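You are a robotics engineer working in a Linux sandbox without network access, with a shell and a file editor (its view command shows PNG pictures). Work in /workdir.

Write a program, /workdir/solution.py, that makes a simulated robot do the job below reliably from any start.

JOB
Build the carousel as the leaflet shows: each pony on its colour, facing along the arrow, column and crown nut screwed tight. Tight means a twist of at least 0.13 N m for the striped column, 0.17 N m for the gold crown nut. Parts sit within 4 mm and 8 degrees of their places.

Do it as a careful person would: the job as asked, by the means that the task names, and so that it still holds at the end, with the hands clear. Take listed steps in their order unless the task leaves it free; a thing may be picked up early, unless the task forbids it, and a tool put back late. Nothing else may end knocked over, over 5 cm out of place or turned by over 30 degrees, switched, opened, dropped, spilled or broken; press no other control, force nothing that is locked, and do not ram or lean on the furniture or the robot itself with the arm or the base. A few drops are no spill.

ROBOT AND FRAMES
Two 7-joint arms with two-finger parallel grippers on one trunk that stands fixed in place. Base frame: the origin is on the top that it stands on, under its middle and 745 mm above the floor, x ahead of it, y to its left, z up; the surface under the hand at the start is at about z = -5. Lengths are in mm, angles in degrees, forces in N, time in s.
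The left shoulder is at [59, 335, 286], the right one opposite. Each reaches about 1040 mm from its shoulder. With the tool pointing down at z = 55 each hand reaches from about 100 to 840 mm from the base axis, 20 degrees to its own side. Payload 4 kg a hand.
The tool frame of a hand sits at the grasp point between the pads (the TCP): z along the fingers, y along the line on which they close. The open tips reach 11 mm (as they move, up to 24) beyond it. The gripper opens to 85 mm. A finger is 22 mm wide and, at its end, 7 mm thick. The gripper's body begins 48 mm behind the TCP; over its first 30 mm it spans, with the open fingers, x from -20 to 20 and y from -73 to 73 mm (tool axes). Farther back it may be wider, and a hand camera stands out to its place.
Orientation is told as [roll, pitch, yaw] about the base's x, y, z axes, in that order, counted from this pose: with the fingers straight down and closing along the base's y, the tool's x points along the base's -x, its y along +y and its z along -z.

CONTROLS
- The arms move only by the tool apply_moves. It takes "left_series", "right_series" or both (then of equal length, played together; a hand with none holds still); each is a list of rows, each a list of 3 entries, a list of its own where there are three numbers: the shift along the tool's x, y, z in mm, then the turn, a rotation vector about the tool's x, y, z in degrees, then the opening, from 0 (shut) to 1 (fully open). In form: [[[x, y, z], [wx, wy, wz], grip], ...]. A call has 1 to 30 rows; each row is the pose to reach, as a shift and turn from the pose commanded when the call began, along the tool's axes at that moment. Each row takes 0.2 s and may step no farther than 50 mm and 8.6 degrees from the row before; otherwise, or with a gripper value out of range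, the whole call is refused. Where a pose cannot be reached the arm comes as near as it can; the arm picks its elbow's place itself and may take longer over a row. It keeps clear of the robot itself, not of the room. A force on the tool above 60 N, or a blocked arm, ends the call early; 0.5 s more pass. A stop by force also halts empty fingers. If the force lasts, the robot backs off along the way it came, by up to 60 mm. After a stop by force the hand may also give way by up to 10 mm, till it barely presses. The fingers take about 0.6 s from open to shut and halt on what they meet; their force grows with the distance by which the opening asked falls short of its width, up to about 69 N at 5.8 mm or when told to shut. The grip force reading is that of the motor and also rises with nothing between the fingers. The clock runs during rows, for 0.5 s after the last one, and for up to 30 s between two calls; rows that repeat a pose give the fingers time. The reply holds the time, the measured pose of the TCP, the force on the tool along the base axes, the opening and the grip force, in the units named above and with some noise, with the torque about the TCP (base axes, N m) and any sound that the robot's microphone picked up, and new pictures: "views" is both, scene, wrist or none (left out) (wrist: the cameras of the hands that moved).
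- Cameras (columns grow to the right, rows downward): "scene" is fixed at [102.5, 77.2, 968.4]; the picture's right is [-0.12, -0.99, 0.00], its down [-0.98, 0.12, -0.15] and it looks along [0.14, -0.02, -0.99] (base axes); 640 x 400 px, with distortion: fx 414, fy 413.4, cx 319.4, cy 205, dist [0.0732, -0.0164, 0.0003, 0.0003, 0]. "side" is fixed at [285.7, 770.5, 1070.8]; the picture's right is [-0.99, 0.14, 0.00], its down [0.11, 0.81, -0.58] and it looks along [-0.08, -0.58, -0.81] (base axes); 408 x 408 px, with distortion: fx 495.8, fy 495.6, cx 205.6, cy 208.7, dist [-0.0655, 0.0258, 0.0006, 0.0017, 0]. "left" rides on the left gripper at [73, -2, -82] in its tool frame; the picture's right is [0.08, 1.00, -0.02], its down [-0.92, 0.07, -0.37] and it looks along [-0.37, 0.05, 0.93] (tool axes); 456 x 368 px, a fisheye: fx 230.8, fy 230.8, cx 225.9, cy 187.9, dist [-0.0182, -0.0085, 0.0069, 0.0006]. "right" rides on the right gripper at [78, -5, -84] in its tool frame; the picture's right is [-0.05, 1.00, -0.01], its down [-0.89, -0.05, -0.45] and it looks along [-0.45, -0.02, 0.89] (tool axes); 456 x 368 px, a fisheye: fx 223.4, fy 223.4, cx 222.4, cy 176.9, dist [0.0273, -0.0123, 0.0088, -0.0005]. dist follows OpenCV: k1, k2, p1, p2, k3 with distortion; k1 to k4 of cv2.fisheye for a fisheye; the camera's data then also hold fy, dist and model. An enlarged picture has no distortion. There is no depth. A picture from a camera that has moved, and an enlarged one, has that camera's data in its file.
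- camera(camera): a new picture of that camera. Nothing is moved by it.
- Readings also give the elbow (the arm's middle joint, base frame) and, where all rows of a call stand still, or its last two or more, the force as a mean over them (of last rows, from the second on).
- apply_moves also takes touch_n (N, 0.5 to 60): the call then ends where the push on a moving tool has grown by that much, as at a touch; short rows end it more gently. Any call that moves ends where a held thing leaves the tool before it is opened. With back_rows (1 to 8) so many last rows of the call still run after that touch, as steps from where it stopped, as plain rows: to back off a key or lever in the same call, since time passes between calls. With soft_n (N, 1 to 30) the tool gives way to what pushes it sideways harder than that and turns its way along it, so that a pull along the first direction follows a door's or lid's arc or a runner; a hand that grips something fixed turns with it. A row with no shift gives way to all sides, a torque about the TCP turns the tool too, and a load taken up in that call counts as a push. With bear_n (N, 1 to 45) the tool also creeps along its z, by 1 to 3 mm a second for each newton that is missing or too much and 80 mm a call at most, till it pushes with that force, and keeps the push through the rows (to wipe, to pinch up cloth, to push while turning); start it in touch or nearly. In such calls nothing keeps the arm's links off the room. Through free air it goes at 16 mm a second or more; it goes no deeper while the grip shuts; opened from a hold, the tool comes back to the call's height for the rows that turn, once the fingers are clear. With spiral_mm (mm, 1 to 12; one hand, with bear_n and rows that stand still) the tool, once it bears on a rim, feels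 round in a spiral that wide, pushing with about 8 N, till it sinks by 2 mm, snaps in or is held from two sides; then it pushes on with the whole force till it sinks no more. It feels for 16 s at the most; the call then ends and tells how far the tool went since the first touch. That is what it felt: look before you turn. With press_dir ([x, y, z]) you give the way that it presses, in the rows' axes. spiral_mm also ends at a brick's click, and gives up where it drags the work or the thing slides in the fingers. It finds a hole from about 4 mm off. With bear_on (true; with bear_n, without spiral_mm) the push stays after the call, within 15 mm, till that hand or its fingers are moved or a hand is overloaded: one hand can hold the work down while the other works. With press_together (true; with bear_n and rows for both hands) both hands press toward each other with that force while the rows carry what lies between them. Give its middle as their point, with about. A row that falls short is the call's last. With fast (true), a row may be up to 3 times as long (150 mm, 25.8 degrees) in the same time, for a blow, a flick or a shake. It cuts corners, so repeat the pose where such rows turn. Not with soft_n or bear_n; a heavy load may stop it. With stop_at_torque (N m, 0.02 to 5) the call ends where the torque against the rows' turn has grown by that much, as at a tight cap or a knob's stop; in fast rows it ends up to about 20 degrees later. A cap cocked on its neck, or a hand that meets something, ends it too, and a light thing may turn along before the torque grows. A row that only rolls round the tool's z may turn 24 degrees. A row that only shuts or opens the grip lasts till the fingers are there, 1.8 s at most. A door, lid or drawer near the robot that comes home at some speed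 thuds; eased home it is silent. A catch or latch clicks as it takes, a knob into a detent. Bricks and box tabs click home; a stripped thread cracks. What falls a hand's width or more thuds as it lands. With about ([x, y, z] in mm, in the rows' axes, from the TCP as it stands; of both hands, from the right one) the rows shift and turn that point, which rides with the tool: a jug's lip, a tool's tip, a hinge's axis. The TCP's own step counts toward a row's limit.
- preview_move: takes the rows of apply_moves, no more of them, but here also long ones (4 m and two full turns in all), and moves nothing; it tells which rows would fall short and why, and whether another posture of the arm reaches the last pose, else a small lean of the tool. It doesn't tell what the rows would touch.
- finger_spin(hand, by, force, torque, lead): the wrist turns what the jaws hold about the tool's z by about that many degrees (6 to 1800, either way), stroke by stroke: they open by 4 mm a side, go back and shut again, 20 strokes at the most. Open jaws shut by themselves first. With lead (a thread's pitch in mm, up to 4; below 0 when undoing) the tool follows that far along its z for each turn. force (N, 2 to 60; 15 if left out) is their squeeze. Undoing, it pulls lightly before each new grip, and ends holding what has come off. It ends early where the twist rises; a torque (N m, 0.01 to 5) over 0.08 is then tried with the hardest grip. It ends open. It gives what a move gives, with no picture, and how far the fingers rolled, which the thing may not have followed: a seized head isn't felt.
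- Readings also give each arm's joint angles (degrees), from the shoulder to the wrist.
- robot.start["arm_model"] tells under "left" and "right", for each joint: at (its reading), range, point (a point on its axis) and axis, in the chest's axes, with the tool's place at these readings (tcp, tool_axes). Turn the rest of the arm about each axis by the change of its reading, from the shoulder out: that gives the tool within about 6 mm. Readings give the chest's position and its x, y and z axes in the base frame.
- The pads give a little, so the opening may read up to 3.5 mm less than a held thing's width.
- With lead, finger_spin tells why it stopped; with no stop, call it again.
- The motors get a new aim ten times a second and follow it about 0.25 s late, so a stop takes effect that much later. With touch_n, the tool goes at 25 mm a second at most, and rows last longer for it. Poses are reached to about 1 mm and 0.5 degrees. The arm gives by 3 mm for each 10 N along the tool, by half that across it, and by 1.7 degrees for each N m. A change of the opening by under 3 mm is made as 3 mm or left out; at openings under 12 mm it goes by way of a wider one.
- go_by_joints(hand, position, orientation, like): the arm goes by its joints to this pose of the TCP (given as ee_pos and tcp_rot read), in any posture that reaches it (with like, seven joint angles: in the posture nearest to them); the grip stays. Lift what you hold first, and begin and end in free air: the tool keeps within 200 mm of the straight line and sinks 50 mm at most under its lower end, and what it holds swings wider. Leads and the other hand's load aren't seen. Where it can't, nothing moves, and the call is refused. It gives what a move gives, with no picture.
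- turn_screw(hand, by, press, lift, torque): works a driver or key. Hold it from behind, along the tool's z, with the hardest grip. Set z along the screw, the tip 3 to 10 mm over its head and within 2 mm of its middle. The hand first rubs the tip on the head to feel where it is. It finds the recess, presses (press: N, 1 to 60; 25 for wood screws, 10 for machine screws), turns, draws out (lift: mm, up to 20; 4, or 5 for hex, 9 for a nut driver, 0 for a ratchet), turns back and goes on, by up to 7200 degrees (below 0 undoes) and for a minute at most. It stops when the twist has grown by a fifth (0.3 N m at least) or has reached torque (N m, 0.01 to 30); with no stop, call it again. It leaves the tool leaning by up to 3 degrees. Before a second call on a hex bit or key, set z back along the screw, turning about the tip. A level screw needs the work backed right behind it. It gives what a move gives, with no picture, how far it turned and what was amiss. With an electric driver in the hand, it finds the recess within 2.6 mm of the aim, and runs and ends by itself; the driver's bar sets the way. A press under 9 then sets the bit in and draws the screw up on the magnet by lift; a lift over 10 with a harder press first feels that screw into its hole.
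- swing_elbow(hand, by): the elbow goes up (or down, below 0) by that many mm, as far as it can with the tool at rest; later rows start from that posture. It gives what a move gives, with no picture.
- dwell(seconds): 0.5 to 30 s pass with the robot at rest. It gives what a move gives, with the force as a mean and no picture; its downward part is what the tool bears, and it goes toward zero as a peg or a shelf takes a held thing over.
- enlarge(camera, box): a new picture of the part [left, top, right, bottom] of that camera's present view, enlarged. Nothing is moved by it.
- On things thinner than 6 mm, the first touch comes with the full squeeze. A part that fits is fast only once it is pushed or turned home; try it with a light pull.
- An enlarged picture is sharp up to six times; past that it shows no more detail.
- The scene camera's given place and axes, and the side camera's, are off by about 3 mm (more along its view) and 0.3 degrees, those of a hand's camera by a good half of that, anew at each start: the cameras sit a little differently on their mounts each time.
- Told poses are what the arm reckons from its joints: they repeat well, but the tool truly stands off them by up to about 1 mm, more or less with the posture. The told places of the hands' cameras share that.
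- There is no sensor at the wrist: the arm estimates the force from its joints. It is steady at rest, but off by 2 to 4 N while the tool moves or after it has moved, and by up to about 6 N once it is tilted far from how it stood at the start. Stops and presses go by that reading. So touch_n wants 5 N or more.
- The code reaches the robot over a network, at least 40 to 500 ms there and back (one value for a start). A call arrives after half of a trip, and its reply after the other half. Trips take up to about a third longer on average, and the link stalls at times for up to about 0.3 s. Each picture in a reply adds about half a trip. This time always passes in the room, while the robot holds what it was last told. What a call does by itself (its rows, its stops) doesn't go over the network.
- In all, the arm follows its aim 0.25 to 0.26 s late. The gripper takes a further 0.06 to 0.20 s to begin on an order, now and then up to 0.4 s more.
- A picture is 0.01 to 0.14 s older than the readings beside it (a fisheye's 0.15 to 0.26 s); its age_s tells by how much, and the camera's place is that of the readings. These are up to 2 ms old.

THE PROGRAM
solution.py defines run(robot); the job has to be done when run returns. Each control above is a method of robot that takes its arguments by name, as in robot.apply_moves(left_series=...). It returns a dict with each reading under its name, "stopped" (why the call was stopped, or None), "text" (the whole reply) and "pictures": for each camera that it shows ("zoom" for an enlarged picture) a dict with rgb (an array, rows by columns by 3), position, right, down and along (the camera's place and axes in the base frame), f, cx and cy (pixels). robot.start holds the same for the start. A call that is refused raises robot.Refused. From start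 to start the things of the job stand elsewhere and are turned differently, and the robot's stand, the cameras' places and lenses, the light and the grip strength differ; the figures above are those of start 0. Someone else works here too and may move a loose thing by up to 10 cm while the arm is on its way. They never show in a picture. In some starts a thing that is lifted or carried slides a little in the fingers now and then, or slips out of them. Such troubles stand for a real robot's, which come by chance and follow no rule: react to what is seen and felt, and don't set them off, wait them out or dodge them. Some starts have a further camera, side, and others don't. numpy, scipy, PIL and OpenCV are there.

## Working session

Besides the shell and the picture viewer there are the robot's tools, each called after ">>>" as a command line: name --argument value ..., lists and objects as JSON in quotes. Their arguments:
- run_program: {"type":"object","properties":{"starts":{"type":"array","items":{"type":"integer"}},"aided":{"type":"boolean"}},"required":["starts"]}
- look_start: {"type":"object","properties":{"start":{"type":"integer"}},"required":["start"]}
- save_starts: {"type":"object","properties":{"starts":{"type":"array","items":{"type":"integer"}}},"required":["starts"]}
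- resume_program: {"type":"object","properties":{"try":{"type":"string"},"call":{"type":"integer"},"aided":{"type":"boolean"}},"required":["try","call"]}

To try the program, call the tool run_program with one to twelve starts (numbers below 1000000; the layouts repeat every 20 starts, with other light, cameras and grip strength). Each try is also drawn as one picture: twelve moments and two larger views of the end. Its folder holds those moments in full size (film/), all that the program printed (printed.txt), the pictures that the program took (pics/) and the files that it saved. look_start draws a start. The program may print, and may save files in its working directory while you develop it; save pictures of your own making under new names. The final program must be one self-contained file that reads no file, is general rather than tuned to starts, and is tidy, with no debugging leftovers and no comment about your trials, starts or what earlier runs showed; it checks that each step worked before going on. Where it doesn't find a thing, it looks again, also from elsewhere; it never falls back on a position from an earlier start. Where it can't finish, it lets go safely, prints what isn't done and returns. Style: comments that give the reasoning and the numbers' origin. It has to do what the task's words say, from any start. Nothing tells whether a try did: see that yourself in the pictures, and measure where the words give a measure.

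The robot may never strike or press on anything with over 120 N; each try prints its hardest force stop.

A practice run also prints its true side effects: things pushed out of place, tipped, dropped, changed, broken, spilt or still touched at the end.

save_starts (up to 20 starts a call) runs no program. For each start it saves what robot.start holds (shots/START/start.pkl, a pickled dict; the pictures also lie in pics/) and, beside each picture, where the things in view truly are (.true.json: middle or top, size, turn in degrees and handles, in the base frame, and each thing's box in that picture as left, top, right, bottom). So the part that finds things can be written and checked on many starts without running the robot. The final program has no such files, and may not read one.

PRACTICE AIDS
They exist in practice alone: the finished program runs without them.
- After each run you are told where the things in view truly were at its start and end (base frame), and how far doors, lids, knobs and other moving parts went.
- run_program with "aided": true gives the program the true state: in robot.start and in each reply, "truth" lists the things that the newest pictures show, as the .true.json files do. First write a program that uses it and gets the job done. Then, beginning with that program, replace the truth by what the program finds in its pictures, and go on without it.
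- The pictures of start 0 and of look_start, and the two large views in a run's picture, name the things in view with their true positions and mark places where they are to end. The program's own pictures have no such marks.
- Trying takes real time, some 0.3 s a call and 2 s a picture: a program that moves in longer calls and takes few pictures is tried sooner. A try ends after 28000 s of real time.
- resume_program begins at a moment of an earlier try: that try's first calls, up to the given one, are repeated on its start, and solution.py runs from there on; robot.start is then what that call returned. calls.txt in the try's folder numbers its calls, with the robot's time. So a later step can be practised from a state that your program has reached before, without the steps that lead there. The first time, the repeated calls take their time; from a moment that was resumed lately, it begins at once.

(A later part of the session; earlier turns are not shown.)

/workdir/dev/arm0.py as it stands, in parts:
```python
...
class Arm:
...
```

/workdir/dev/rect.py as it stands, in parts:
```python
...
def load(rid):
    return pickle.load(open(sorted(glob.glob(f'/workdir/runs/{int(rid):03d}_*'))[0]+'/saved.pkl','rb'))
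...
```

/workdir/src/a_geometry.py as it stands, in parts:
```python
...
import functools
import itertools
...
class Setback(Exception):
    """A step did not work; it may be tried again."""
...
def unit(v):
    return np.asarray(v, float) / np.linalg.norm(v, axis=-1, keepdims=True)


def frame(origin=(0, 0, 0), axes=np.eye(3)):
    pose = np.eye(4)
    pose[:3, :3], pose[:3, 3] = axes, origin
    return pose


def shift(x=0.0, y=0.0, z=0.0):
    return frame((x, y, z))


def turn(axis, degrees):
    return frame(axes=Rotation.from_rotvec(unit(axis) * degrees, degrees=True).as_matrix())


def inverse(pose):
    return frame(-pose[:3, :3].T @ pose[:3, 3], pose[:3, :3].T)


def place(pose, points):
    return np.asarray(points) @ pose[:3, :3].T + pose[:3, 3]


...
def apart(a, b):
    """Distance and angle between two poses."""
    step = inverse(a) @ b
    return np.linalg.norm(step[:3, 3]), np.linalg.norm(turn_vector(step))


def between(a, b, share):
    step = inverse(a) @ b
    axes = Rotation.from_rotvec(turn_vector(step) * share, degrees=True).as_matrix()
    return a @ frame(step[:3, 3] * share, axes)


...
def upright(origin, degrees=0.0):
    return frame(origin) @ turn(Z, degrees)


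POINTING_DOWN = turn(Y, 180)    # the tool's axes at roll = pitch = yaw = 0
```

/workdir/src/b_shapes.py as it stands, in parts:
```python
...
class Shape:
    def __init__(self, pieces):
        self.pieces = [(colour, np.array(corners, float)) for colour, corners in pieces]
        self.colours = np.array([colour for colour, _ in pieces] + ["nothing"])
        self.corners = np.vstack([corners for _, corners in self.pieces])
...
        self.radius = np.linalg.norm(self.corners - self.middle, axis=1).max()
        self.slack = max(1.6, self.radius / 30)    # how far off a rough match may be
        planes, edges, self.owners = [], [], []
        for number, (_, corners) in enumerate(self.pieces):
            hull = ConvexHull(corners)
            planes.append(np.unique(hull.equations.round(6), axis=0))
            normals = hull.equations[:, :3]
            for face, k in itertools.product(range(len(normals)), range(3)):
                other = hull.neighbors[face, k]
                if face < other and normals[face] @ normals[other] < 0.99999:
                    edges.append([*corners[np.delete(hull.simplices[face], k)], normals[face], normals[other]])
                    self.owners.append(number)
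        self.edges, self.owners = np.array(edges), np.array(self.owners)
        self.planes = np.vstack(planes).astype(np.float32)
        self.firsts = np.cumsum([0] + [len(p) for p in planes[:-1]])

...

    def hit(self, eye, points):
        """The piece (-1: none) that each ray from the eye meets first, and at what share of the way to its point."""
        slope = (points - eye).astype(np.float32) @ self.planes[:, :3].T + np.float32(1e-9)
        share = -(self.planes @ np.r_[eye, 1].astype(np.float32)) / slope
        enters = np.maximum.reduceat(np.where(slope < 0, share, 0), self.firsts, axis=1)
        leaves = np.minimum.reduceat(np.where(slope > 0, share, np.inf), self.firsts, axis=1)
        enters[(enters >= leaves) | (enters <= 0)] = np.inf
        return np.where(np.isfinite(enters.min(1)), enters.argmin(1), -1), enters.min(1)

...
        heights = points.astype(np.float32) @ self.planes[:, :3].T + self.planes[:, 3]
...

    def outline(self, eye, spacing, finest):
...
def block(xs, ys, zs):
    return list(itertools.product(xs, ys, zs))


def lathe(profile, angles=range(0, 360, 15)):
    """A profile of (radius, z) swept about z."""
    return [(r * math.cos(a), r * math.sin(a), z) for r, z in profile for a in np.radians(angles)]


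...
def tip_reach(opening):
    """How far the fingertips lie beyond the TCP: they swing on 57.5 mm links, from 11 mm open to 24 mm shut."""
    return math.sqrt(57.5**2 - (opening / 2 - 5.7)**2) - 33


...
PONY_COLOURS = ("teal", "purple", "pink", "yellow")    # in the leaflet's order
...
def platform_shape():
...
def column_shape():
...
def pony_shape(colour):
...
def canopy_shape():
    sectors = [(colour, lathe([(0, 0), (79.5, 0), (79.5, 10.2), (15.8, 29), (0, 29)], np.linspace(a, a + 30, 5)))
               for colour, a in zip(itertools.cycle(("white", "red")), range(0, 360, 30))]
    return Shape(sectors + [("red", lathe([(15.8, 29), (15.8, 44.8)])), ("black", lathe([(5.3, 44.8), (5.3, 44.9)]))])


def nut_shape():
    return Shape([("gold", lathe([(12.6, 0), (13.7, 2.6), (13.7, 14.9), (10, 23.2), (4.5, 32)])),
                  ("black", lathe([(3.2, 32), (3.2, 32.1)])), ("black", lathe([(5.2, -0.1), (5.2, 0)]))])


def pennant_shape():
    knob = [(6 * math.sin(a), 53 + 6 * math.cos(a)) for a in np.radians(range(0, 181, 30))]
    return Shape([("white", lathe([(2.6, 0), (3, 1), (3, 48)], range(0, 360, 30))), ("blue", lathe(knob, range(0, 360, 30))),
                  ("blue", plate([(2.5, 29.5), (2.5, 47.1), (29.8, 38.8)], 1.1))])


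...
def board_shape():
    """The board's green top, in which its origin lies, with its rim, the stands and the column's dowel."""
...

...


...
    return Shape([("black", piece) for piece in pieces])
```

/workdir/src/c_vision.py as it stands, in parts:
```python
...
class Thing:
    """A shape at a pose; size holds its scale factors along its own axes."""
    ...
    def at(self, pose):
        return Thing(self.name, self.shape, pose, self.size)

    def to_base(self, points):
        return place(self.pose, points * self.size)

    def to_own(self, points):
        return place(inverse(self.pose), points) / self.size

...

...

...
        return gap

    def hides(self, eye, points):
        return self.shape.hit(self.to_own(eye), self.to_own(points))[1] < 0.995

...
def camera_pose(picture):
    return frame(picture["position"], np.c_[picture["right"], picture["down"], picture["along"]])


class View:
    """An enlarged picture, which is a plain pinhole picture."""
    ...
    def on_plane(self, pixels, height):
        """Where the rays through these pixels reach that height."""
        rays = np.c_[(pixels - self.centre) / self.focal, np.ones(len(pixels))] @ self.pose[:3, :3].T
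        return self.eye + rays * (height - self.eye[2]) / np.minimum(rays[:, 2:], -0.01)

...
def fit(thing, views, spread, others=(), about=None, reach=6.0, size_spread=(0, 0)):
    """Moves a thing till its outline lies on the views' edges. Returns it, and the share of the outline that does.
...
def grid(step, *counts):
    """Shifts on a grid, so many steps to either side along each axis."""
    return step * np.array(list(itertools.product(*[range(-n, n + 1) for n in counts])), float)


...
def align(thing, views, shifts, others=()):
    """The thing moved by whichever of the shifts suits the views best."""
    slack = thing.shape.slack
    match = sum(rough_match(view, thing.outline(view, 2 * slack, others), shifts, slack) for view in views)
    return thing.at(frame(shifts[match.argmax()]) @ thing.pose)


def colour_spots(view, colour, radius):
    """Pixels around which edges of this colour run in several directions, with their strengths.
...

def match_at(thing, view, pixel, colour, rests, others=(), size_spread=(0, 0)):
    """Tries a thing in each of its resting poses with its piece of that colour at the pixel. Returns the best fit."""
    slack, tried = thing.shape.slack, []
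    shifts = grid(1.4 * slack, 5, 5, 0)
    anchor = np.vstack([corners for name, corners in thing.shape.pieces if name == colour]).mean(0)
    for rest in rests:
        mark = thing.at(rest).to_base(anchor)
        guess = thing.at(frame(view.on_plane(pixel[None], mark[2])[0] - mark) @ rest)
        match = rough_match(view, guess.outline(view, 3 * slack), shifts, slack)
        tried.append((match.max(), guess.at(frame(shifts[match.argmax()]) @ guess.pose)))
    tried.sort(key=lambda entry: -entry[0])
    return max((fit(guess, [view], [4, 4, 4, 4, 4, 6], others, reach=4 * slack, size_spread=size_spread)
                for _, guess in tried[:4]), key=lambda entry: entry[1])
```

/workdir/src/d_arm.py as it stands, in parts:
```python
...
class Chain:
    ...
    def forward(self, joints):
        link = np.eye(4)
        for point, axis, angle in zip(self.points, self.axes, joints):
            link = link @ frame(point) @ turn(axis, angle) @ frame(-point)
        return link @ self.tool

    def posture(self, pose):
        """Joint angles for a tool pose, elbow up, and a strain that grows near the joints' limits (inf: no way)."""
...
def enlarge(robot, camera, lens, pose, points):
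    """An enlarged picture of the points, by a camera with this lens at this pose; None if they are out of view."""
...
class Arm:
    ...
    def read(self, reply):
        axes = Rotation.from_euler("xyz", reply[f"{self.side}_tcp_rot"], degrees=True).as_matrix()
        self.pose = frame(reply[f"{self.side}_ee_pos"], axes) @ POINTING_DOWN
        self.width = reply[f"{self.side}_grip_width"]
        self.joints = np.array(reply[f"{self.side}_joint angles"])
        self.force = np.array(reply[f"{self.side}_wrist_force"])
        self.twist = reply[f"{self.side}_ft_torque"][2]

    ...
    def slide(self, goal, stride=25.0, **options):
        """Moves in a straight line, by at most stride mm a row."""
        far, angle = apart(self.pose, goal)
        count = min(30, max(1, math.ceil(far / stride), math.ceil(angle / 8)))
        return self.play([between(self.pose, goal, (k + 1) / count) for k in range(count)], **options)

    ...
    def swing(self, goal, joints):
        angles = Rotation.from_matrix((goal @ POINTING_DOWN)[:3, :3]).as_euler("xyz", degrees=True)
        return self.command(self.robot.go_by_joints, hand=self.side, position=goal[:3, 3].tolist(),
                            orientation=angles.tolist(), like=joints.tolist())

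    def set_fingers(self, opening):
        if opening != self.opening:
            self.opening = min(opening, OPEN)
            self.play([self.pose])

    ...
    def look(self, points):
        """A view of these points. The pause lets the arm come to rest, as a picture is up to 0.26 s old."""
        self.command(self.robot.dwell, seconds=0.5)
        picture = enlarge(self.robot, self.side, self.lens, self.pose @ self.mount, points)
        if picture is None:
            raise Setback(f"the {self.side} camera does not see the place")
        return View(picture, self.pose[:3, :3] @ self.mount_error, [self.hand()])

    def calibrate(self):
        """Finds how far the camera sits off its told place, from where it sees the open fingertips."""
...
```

View /workdir/tmp/m.png

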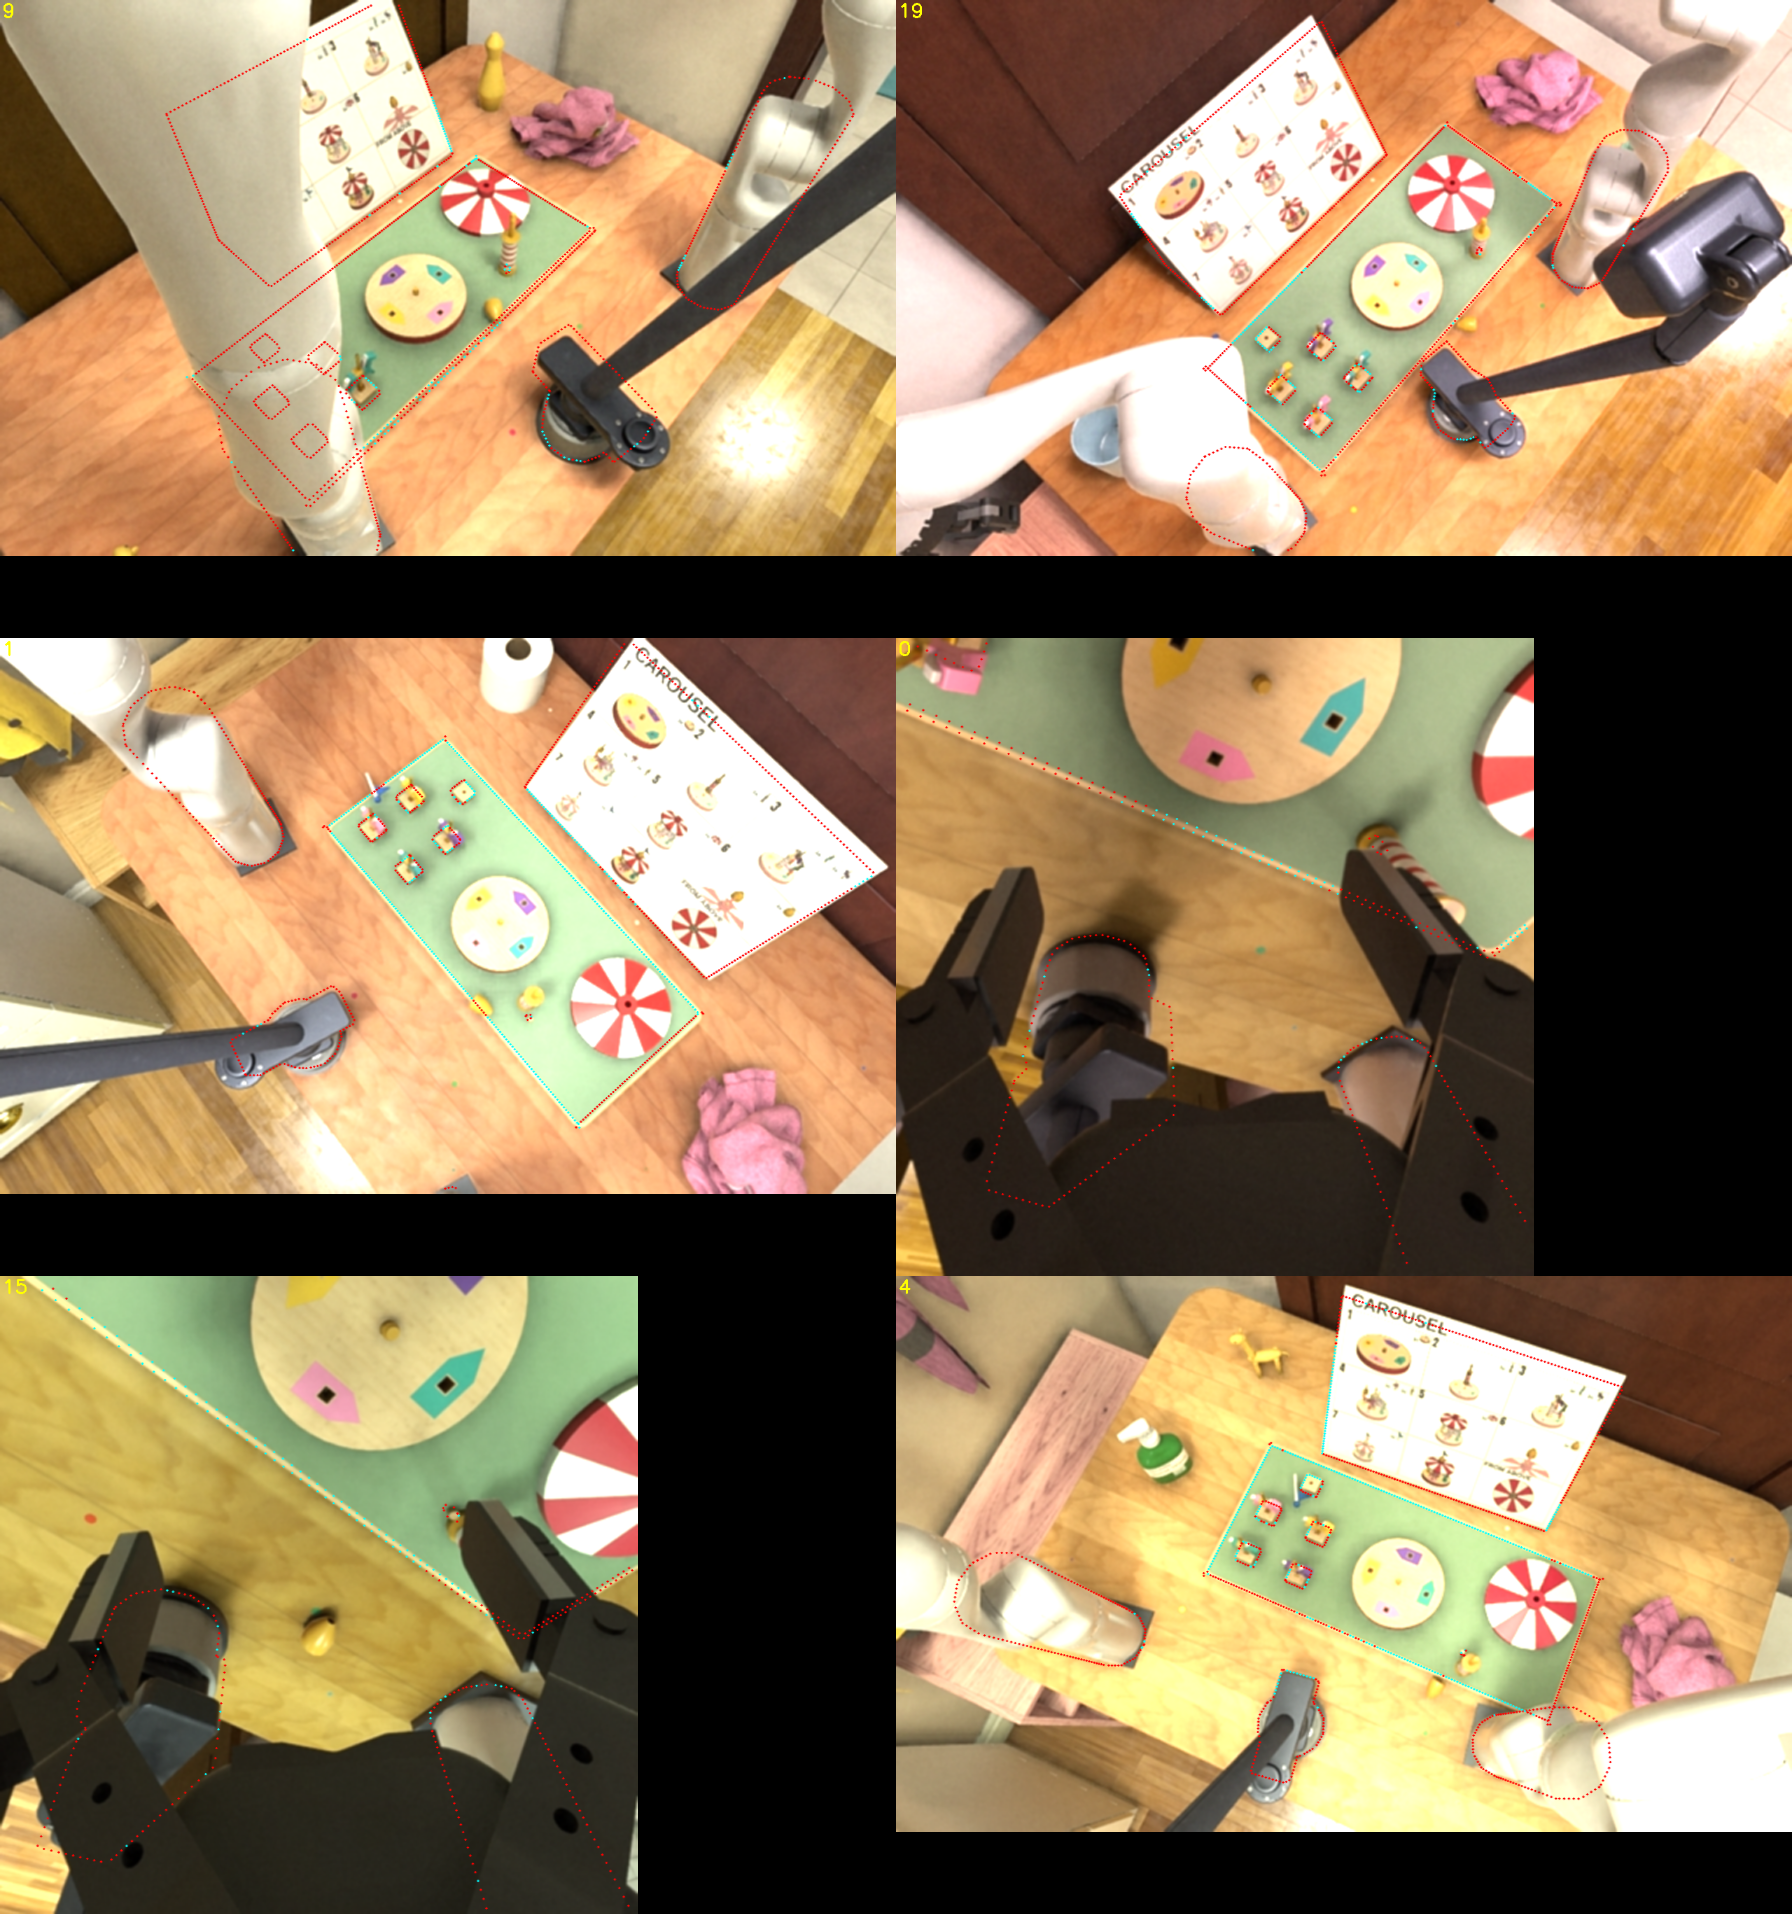

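```bash
cd /workdir && python3 - <<'EOF'
s=open('src/b_shapes.py').read()
s=s.replace('''        self.middle = (self.corners.min(0) + self.corners.max(0)) / 2
''','''        self.low, self.high = self.corners.min(0), self.corners.max(0)
        self.middle = (self.low + self.high) / 2
''')
s=s.replace('''    def hit(self''','''    @functools.cached_property
    def skin(self):
        """Points a few millimetres apart along all edges."""
        spacing = max(3, self.radius / 50)
        points = np.vstack([np.linspace(a, b, 2 + int(np.linalg.norm(b - a) / spacing)) for a, b, _, _ in self.edges])
        return points[np.unique(np.round(points / spacing), axis=0, return_index=True)[1]]

    def hit(self''')
s=s.replace('''    def gap(self, points):
        """About how far each point lies outside the shape."""
        heights = points.astype(np.float32) @ self.planes[:, :3].T + self.planes[:, 3]
        return np.maximum.reduceat(heights, self.firsts, axis=1).min(1)
''','''    def gap(self, points, enough):
        """About how far the nearest of the points lies outside the shape, but no more than enough."""
        points = points[((points > self.low - enough) & (points < self.high + enough)).all(1)]
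        heights = points.astype(np.float32) @ self.planes[:, :3].T + self.planes[:, 3]
        return np.maximum.reduceat(heights, self.firsts, axis=1).min(initial=enough)
''')
s+='''

def surroundings_shape():
    """In the board's frame: the table, the leaning leaflet, and the table's ends, where other things stand."""
    pieces = [block((-700, 700), (-600, 500), (-60, -5.7)),
              block((-520, 520), (180, 400), [-5]) + block((-520, 520), (300, 400), [275]),
              block((-700, -430), (-150, 400), (0, 215)), block((410, 700), (-400, 400), (0, 215)),
              block((365, 410), (-90, 150), (-5, 25))]
    return Shape([("wood", piece) for piece in pieces])


def trunk_shape():
    """In the base frame: the camera mast with its foot, and the arms' bases."""
    around = range(0, 360, 30)
    pieces = [lathe([(50, -15), (50, 70)], around), block((-110, 75), (-27, 27), (60, 135)),
              lathe([(18, 135), (60, 900)], around),
              *[np.add(lathe([(56, -15), (56, 350)], around), (59, side * 335, 0)) for side in (-1, 1)]]
    return Shape([("black", piece) for piece in pieces])
'''
open('src/b_shapes.py','w').write(s)

s=open('src/c_vision.py').read()
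s=s.replace("        self.doubt = (0, 0)\n","")
s=s.replace("rests, others=()):","rests, others=(), size_spread=(0, 0)):").replace("size_spread=thing.doubt","size_spread=size_spread")
s=s.replace('''    def hides(self''','''    def surround(self, margin):
        """Points that frame the thing with a margin."""
        corners = self.to_base(self.shape.corners)
        return np.vstack([corners + margin * way for way in (X, -X, Y, -Y)])

    def clearance(self, others, enough):
        """About how far the thing is from the nearest of the others, but no more than enough."""
        gap = enough
        for other in others:
            if gap > 0 and np.linalg.norm(other.middle - self.middle) < 1.1 * (self.shape.radius + other.shape.radius) + gap:
                for a, b in ((self, other), (other, self)):
                    gap = min(gap, a.shape.gap(a.to_own(b.to_base(b.shape.skin)), max(gap, 0)))
        return gap

    def hides(self''')
open('src/c_vision.py','w').write(s)
EOF
sed -i 's/^import functools/import dataclasses\nimport functools/' src/a_geometry.py
cat > src/e_kit.py <<'EOF'


# --------------------------------------------------------------------- kit

@dataclasses.dataclass
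class Grip:
    """The fingers close across a part's axis."""
    height: float          # of the point on the axis that is held
    width: float           # of the part there
    bite: float            # how far the fingertips reach beyond that point
    gape: float = 16.0     # how much wider than the part they open
    aside: float = 0.0     # how far the point lies off the pads' middle
    over: float = 0.0      # how far the hand stays off the axis, so that the tips clear the floor

    def tool_pose(self, size, azimuth=0.0, tilt=0.0, spin=0.0):
        """The tool in the part's frame. With no tilt it comes from the part's top; it tilts towards the azimuth."""
        return (shift(z=self.height * size[2]) @ turn(Z, azimuth) @ shift(x=self.over) @ turn(Y, tilt) @ POINTING_DOWN
                @ shift(-self.aside, 0, self.bite - tip_reach(self.width)) @ turn(Z, spin))


@dataclasses.dataclass
class Kind:
    shape: Shape
    colour: str                   # by which it is sought
    patch: float                  # radius of the patch of that colour
    period: float = 360.0         # it looks the same after this turn about its axis; 0 if it is round
    tilts: tuple = ()             # in which it can lie
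    top_grip: Grip = None         # when it stands
    side_grips: tuple = ()        # when it lies


def pony_kind(colour):
    return Kind(pony_shape(colour), colour, 25, 360, (90, -90), Grip(87, 5, 3.5, 10),
                (Grip(90, 5, 4.7, 8, 6.2, 1),))


KINDS = {"board": Kind(board_shape(), "green", 300),
         "platform": Kind(platform_shape(), "teal", 22),
         "canopy": Kind(canopy_shape(), "red", 60, 60, (), Grip(37, 31.6, 6)),
         "column": Kind(column_shape(), "gold", 18, 0, (90,), Grip(92, 9.4, 4), (Grip(62, 24, 10),)),
         **{f"{colour} pony": pony_kind(colour) for colour in PONY_COLOURS},
         "nut": Kind(nut_shape(), "gold", 16, 0, (90, 115), Grip(11, 27, 5), (Grip(13, 27, 8, 12),)),
         "pennant": Kind(pennant_shape(), "blue", 15, 360, (87, -87), Grip(53, 12, 6),
                         (Grip(22, 6, 4.7, 7, 6.2, 1.5),))}
PARTS = [name for name in KINDS if name != "board"]
EOF
cat > src/f_bench.py <<'EOF'


# --------------------------------------------------------------- workplace

LIKELY, SURE = 0.42, 0.62    # shares of an outline: the true part reaches 0.6 to 0.9, look-alikes mostly under 0.45
FLAT = [6, 6, 0.3, 0, 0, 5]  # a fit's freedom for a thing that can only have slid on its floor


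class Bench:
    """Where things are, and the looking and travelling that goes with knowing it."""

    def __init__(self, robot):
        self.robot = robot
        self.arms = [Arm(robot, side) for side in ("left", "right")]
        self.parked = set()
        self.size = np.ones(3)
        self.poses = {}    # of the things that are not in a hand
        self.built = ["platform"]
        self.trunk = Thing("trunk", trunk_shape(), np.eye(4))
        self.surroundings = surroundings_shape()

    def thing(self, name, pose=None):
        return Thing(name, KINDS[name].shape, self.poses.get(name) if pose is None else pose, self.size)

    def others(self, *names):
        """All that can be in the way of a hand or a look, but for the named things."""
        if "board" not in self.poses:    # till then, all below the hands' starting height
            return [self.trunk, Thing("unknown", Shape([("wood", block((100, 900), (-700, 700), (0, 215)))]), np.eye(4))]
        things = [self.thing(name) for name in self.poses if name not in names]
        if "board" not in names:
            things.append(Thing("board", self.surroundings, self.poses["board"], self.size))
        # The floor is known to 1.5 mm, and a fingertip may touch it.
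        return [self.trunk] + [t.at(shift(z=-1.5) @ t.pose) if t.name == "board" else t for t in things]

    # Travelling.

    def room(self, arm, pose, enough):
        """The clearance of a hand and its load at a pose."""
        bodies = [arm.hand(pose)] + ([arm.load.at(pose @ arm.load.pose)] if arm.load else [])
        return min(body.clearance(self.others(), enough) for body in bodies)

    def route(self, arm, goal):
        """The lowest clear way to a pose: straight up, across by the joints, and straight down."""
        for height in np.arange(min(arm.pose[2, 3], goal[2, 3]), 480, 30):
            ends = [shift(z=max(0, height - pose[2, 3])) @ pose for pose in (arm.pose, goal)]
            (first, first_strain), (last, strain) = (arm.chain.posture(end) for end in ends)
            if strain == math.inf:
                continue
            if first_strain == math.inf or np.abs(first - arm.joints).max() > 90:
                first = arm.joints
            joints = np.linspace(first, last, 3 + int(np.abs(last - first).max() / 12 + apart(*ends)[0] / 40))
            way = [arm.chain.forward(angles) for angles in joints]
            for pose, z in zip(way, np.linspace(ends[0][2, 3], ends[1][2, 3], len(way))):
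                pose[2, 3] = z
            if all(self.room(arm, pose, 15) >= 15 for pose in way):
                return ends, joints
        raise Setback(f"no clear way for the {arm.side} hand")

    def travel(self, arm, goal):
        self.park(*[other for other in self.arms if other is not arm])
        self.parked.discard(arm)
        self.transit(arm, goal)

    def transit(self, arm, goal):
        far, angle = apart(arm.pose, goal)
        if far < 160 and angle < 25 and all(self.room(arm, between(arm.pose, goal, share), 5) >= 5
                                            for share in np.linspace(0.1, 0.9, 6)):
            return self.insist(arm.slide(goal))
        (first, last), joints = self.route(arm, goal)
        if apart(arm.pose, first)[0] > 1:
            self.insist(arm.slide(first))
        self.insist(arm.swing(last, joints[-1]))
        if apart(last, goal)[0] > 1:
            self.insist(arm.slide(goal))

    @staticmethod
    def insist(stopped):
        if stopped:
            raise Setback(stopped)

    def park(self, *arms):
        """Takes arms out to their sides, clear of each other and of the scene camera's view."""
        for arm in arms:
            if arm not in self.parked:
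                side = np.sign(arm.chain.shoulder[1])
                self.transit(arm, upright((200, 572 * side, 380), 150 * side) @ POINTING_DOWN)
                self.parked.add(arm)

    # Finding things roughly.

    def scene_view(self, points):
        lens = self.robot.start["pictures"]["scene"]
        picture = enlarge(self.robot, "scene", lens, camera_pose(lens), points)
        return [View(picture)] if picture else []

    def vantage(self, target, height, offsets, marks=(), name=None):
        """An arm, and poses that bring its camera that high over the target, and aside by each of the offsets."""
        options = []
        for arm, yaw, rise in itertools.product(self.arms, range(0, 360, 30), (0, 50, 100)):
            hand = turn(Z, yaw) @ POINTING_DOWN
            poses = [frame(target + (height + rise) * Z) @ hand @ frame((0.15 * height, offset, 0) - arm.mount[:3, 3])
                     for offset in offsets]
            cost = (max(arm.chain.posture(pose)[1] for pose in poses) + rise / 15 + apart(arm.pose, hand)[1] / 90
                    + 2 * (arm in self.parked) - np.sign(arm.chain.shoulder[1]) * target[1] / 60)
            if cost < math.inf:
                options.append((cost, arm, poses))
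        best = (math.inf,)
        for cost, arm, poses in sorted(options, key=lambda option: option[0]):
            if cost < best[0] and all(arm.hand(pose, OPEN).clearance(self.others(), 25) >= 25 for pose in poses):
                for pose in poses if len(marks) else ():
                    hidden = [other.hides((pose @ arm.mount)[:3, 3], marks) for other in self.others(name, "board")]
                    cost += 15 * np.any(hidden, axis=0).mean()
                best = min(best, (cost, arm, poses), key=lambda option: option[0])
        if best[0] == math.inf:
            raise Setback("no hand can look there")
        return best[1], sorted(best[2], key=lambda pose: apart(best[1].pose, pose)[0])

    def sweep(self, near):
        """Batches of views of the whole workplace: the scene camera's, then the hands', from near this point outwards."""
        board = self.poses.get("board", upright((300, 0, 0), -90))
        self.park(*self.arms)
        yield [view for x, y in itertools.product((-260, 0, 260), (-190, 40))
               for view in self.scene_view(place(board, block((x - 185, x + 185), (y - 165, y + 165), [20])))]
        stations = place(board, block((-300, -150, 0, 150, 300), (-220, -70, 80), [0]))
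        for station in sorted(stations, key=lambda point: np.linalg.norm(point - near)):
            try:
                arm, (pose,) = self.vantage(station, 340, [0])
                self.travel(arm, pose)
                arm.set_fingers(OPEN)
                yield [arm.look(station + block((-125, 125), (-125, 125), [40]))]
            except Setback:
                continue

    def resting_poses(self, name, tilts):
        kind, poses = KINDS[name], []
        floor = self.poses["board"][2, 3] if "board" in self.poses else 0
        for tilt in tilts:
            low = self.thing(name, turn(X, tilt)).to_base(kind.shape.corners)[:, 2].min()
            yaws = np.arange(0, 360 if tilt else max(kind.period, 1), np.clip(480 / kind.shape.radius, 3, 15))
            poses += [upright((0, 0, floor - low), yaw) @ turn(X, tilt) for yaw in yaws]
        return poses

    def spot(self, name, views, wrong=()):
        """The best match for a part in these views, and how good it is. Places found wrong before are left out."""
        kind, spots = KINDS[name], []
        others = self.others(*(self.built if name in self.built else [name])) if "board" in self.poses else []
        board = self.poses.get("board", upright((300, 0, 0), -90))
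        for view in views:
            pixels, strengths = colour_spots(view, kind.colour, kind.patch)
            points = view.on_plane(pixels, board[2, 3] + 16)
            x, y, _ = place(inverse(board), points).T
            strengths *= (np.abs(x) < 460) & (y > -380) & (y < 200)
            for other in others:    # there the colour is more likely the other thing's own
                strengths[other.hides(view.eye, points)] *= 0.2
            spots += [(strength, pixel, view) for strength, pixel in zip(strengths, pixels) if strength > 0]
        best = (None, 0.0)
        for _, pixel, view in sorted(spots, key=lambda entry: -entry[0])[:4 + len(views)]:
            found = match_at(self.thing(name), view, pixel, kind.colour, self.resting_poses(name, (0, *kind.tilts)),
                             others, (0, 0) if others else (0.04, 0))
            if found[1] > best[1] and all(np.linalg.norm(found[0].middle - point) > 20 for point in wrong):
                best = found
            if best[1] > 0.72:
                break
        return best

    def survey(self):
        """Finds the platform, the board under it and all parts, to a few millimetres."""
        matches = dict.fromkeys(PARTS, 0.0)
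        for views in self.sweep(np.array([300, 250, 0])):
            if "board" not in self.poses and not self.spot_board(views):
                continue
            for name in PARTS:
                if matches[name] < SURE:
                    thing, match = self.spot(name, views)
                    if match > max(matches[name], LIKELY):
                        self.poses[name], matches[name] = thing.pose, match
            if min(matches.values()) > 0.5:
                return
        if "platform" not in self.poses:
            raise Setback("the platform is not to be seen")

    def spot_board(self, views):
        platform, match = self.spot("platform", views)
        if match < LIKELY:
            return False
        self.size = platform.size
        # The platform is set out on the board, its teal arrow to the right.
        guesses = [self.thing("board", platform.pose @ upright((0, 20, -23.5), yaw)) for yaw in (0, -5, 5)]
        board, _ = max((fit(align(guess, views, grid(12, 9, 9, 0)), views, [10, 10, 0.5, 0, 0, 3], reach=20,
                            size_spread=(0.01, 0)) for guess in guesses), key=lambda entry: entry[1])
        self.poses["board"] = board.pose
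        return True

    # Measuring them.

    def note(self, thing):
        """Records where a thing was seen; what is built moves as one."""
        if thing.name in self.built:
            move = thing.pose @ inverse(self.poses[thing.name])
            self.poses.update({name: move @ self.poses[name] for name in self.built})
        self.poses[thing.name] = thing.pose

    def measure(self, guess):
        """Measures a part in two close views, 120 mm apart. Tells whether it is there."""
        name, others = guess.name, self.others(guess.name)
        corners = guess.to_base(guess.shape.corners)
        arm, poses = self.vantage(guess.middle, 165 + np.ptp(corners[:, 2]) / 2, (-60, 60), corners[::5], name)
        views = []
        for pose in poses:
            self.travel(arm, pose)
            arm.set_fingers(OPEN)
            if arm.mount_match < 0.65:
                arm.calibrate()
            views.append(arm.look(guess.surround(25)))
        # The kit's width is taken from its widest part, its height from its tallest.
        size_spread = (0.02 * (name == "platform" and len(self.built) == 1), 0.05 * (name == "column"))
        thing = align(guess, views, grid(1.4 * guess.shape.slack, 5, 5, 4), others)
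        thing, match = self.refine(thing, views, others, size_spread)
        for view in views:
            if match < SURE + 0.1 and (other := self.spot(name, [view])[0]):    # it may lie otherwise
                ray = unit(other.middle - view.eye)
                other = align(other, views, np.outer(np.arange(-70, 30, 1.5), ray), others)
                thing, match = max((thing, match), self.refine(other, views, others, size_spread), key=lambda e: e[1])
        if match < SURE:
            return False
        self.size = thing.size
        self.note(thing)
        board, match = fit(self.thing("board"), views, [3, 3, 3, 0, 0, 0.3], self.others("board"), frame(thing.middle), 10)
        if name == "platform":
            board.pose[2, 3] = thing.pose[2, 3] - 23.5 * self.size[2]
        self.poses["board"] = board.pose
        return True

    def refine(self, thing, views, others, size_spread):
        tilt = 0 if thing.name in self.built else 8
        for reach in (8, 3):
            thing, match = fit(thing, views, [5, 5, 5, tilt, tilt, 8], others, reach=reach, size_spread=size_spread)
        return thing, match

    def locate(self, name):
        """Measures a part where it was last seen, or else searches for it."""
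        last = self.poses.get(name)
        if last is not None and self.measure(self.thing(name)):
            return self.thing(name)
        near, wrong = (self.poses["platform"] if last is None else last)[:3, 3], []
        nearby = [[arm.look(near + block((-130, 130), (-130, 130), [0]))] for arm in self.arms if arm not in self.parked]
        for views in itertools.chain(nearby, self.sweep(near)):
            guess, match = self.spot(name, views, wrong)
            if match > LIKELY:
                self.note(guess)
                if self.measure(guess):
                    return self.thing(name)
                wrong.append(guess.middle)
        raise Setback(f"the {name} is not to be found")
EOF
```

```text
(no output)
```

```bash
cd /workdir; ls; ls src dev runs; wc -l src/*.py
```

```text
dev
pics
runs
shots
solution.py
src
start0
tmp
dev:
arm0.py
base.py
e1.py
e2.py
e3.py
e4.py
e5.py
e6.py
lib.py
mont.py
ms.py
rect.py
shapeopt.py
t1.py
t2.py
t3.py
t4.py
t5.py
t6.py
t7.py
t8.py
t9.py

runs:
002_start0
003_start0
004_start0
005_start0
006_start0
007_start0
008_start0
009_start0
010_start1
010_start14
010_start15
010_start19
010_start2
010_start4
010_start5
010_start9

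src:
a_geometry.py
b_shapes.py
c_vision.py
d_arm.py
e_kit.py
f_bench.py
   79 src/a_geometry.py
  200 src/b_shapes.py
  221 src/c_vision.py
  157 src/d_arm.py
   45 src/e_kit.py
  254 src/f_bench.py
  956 total
```

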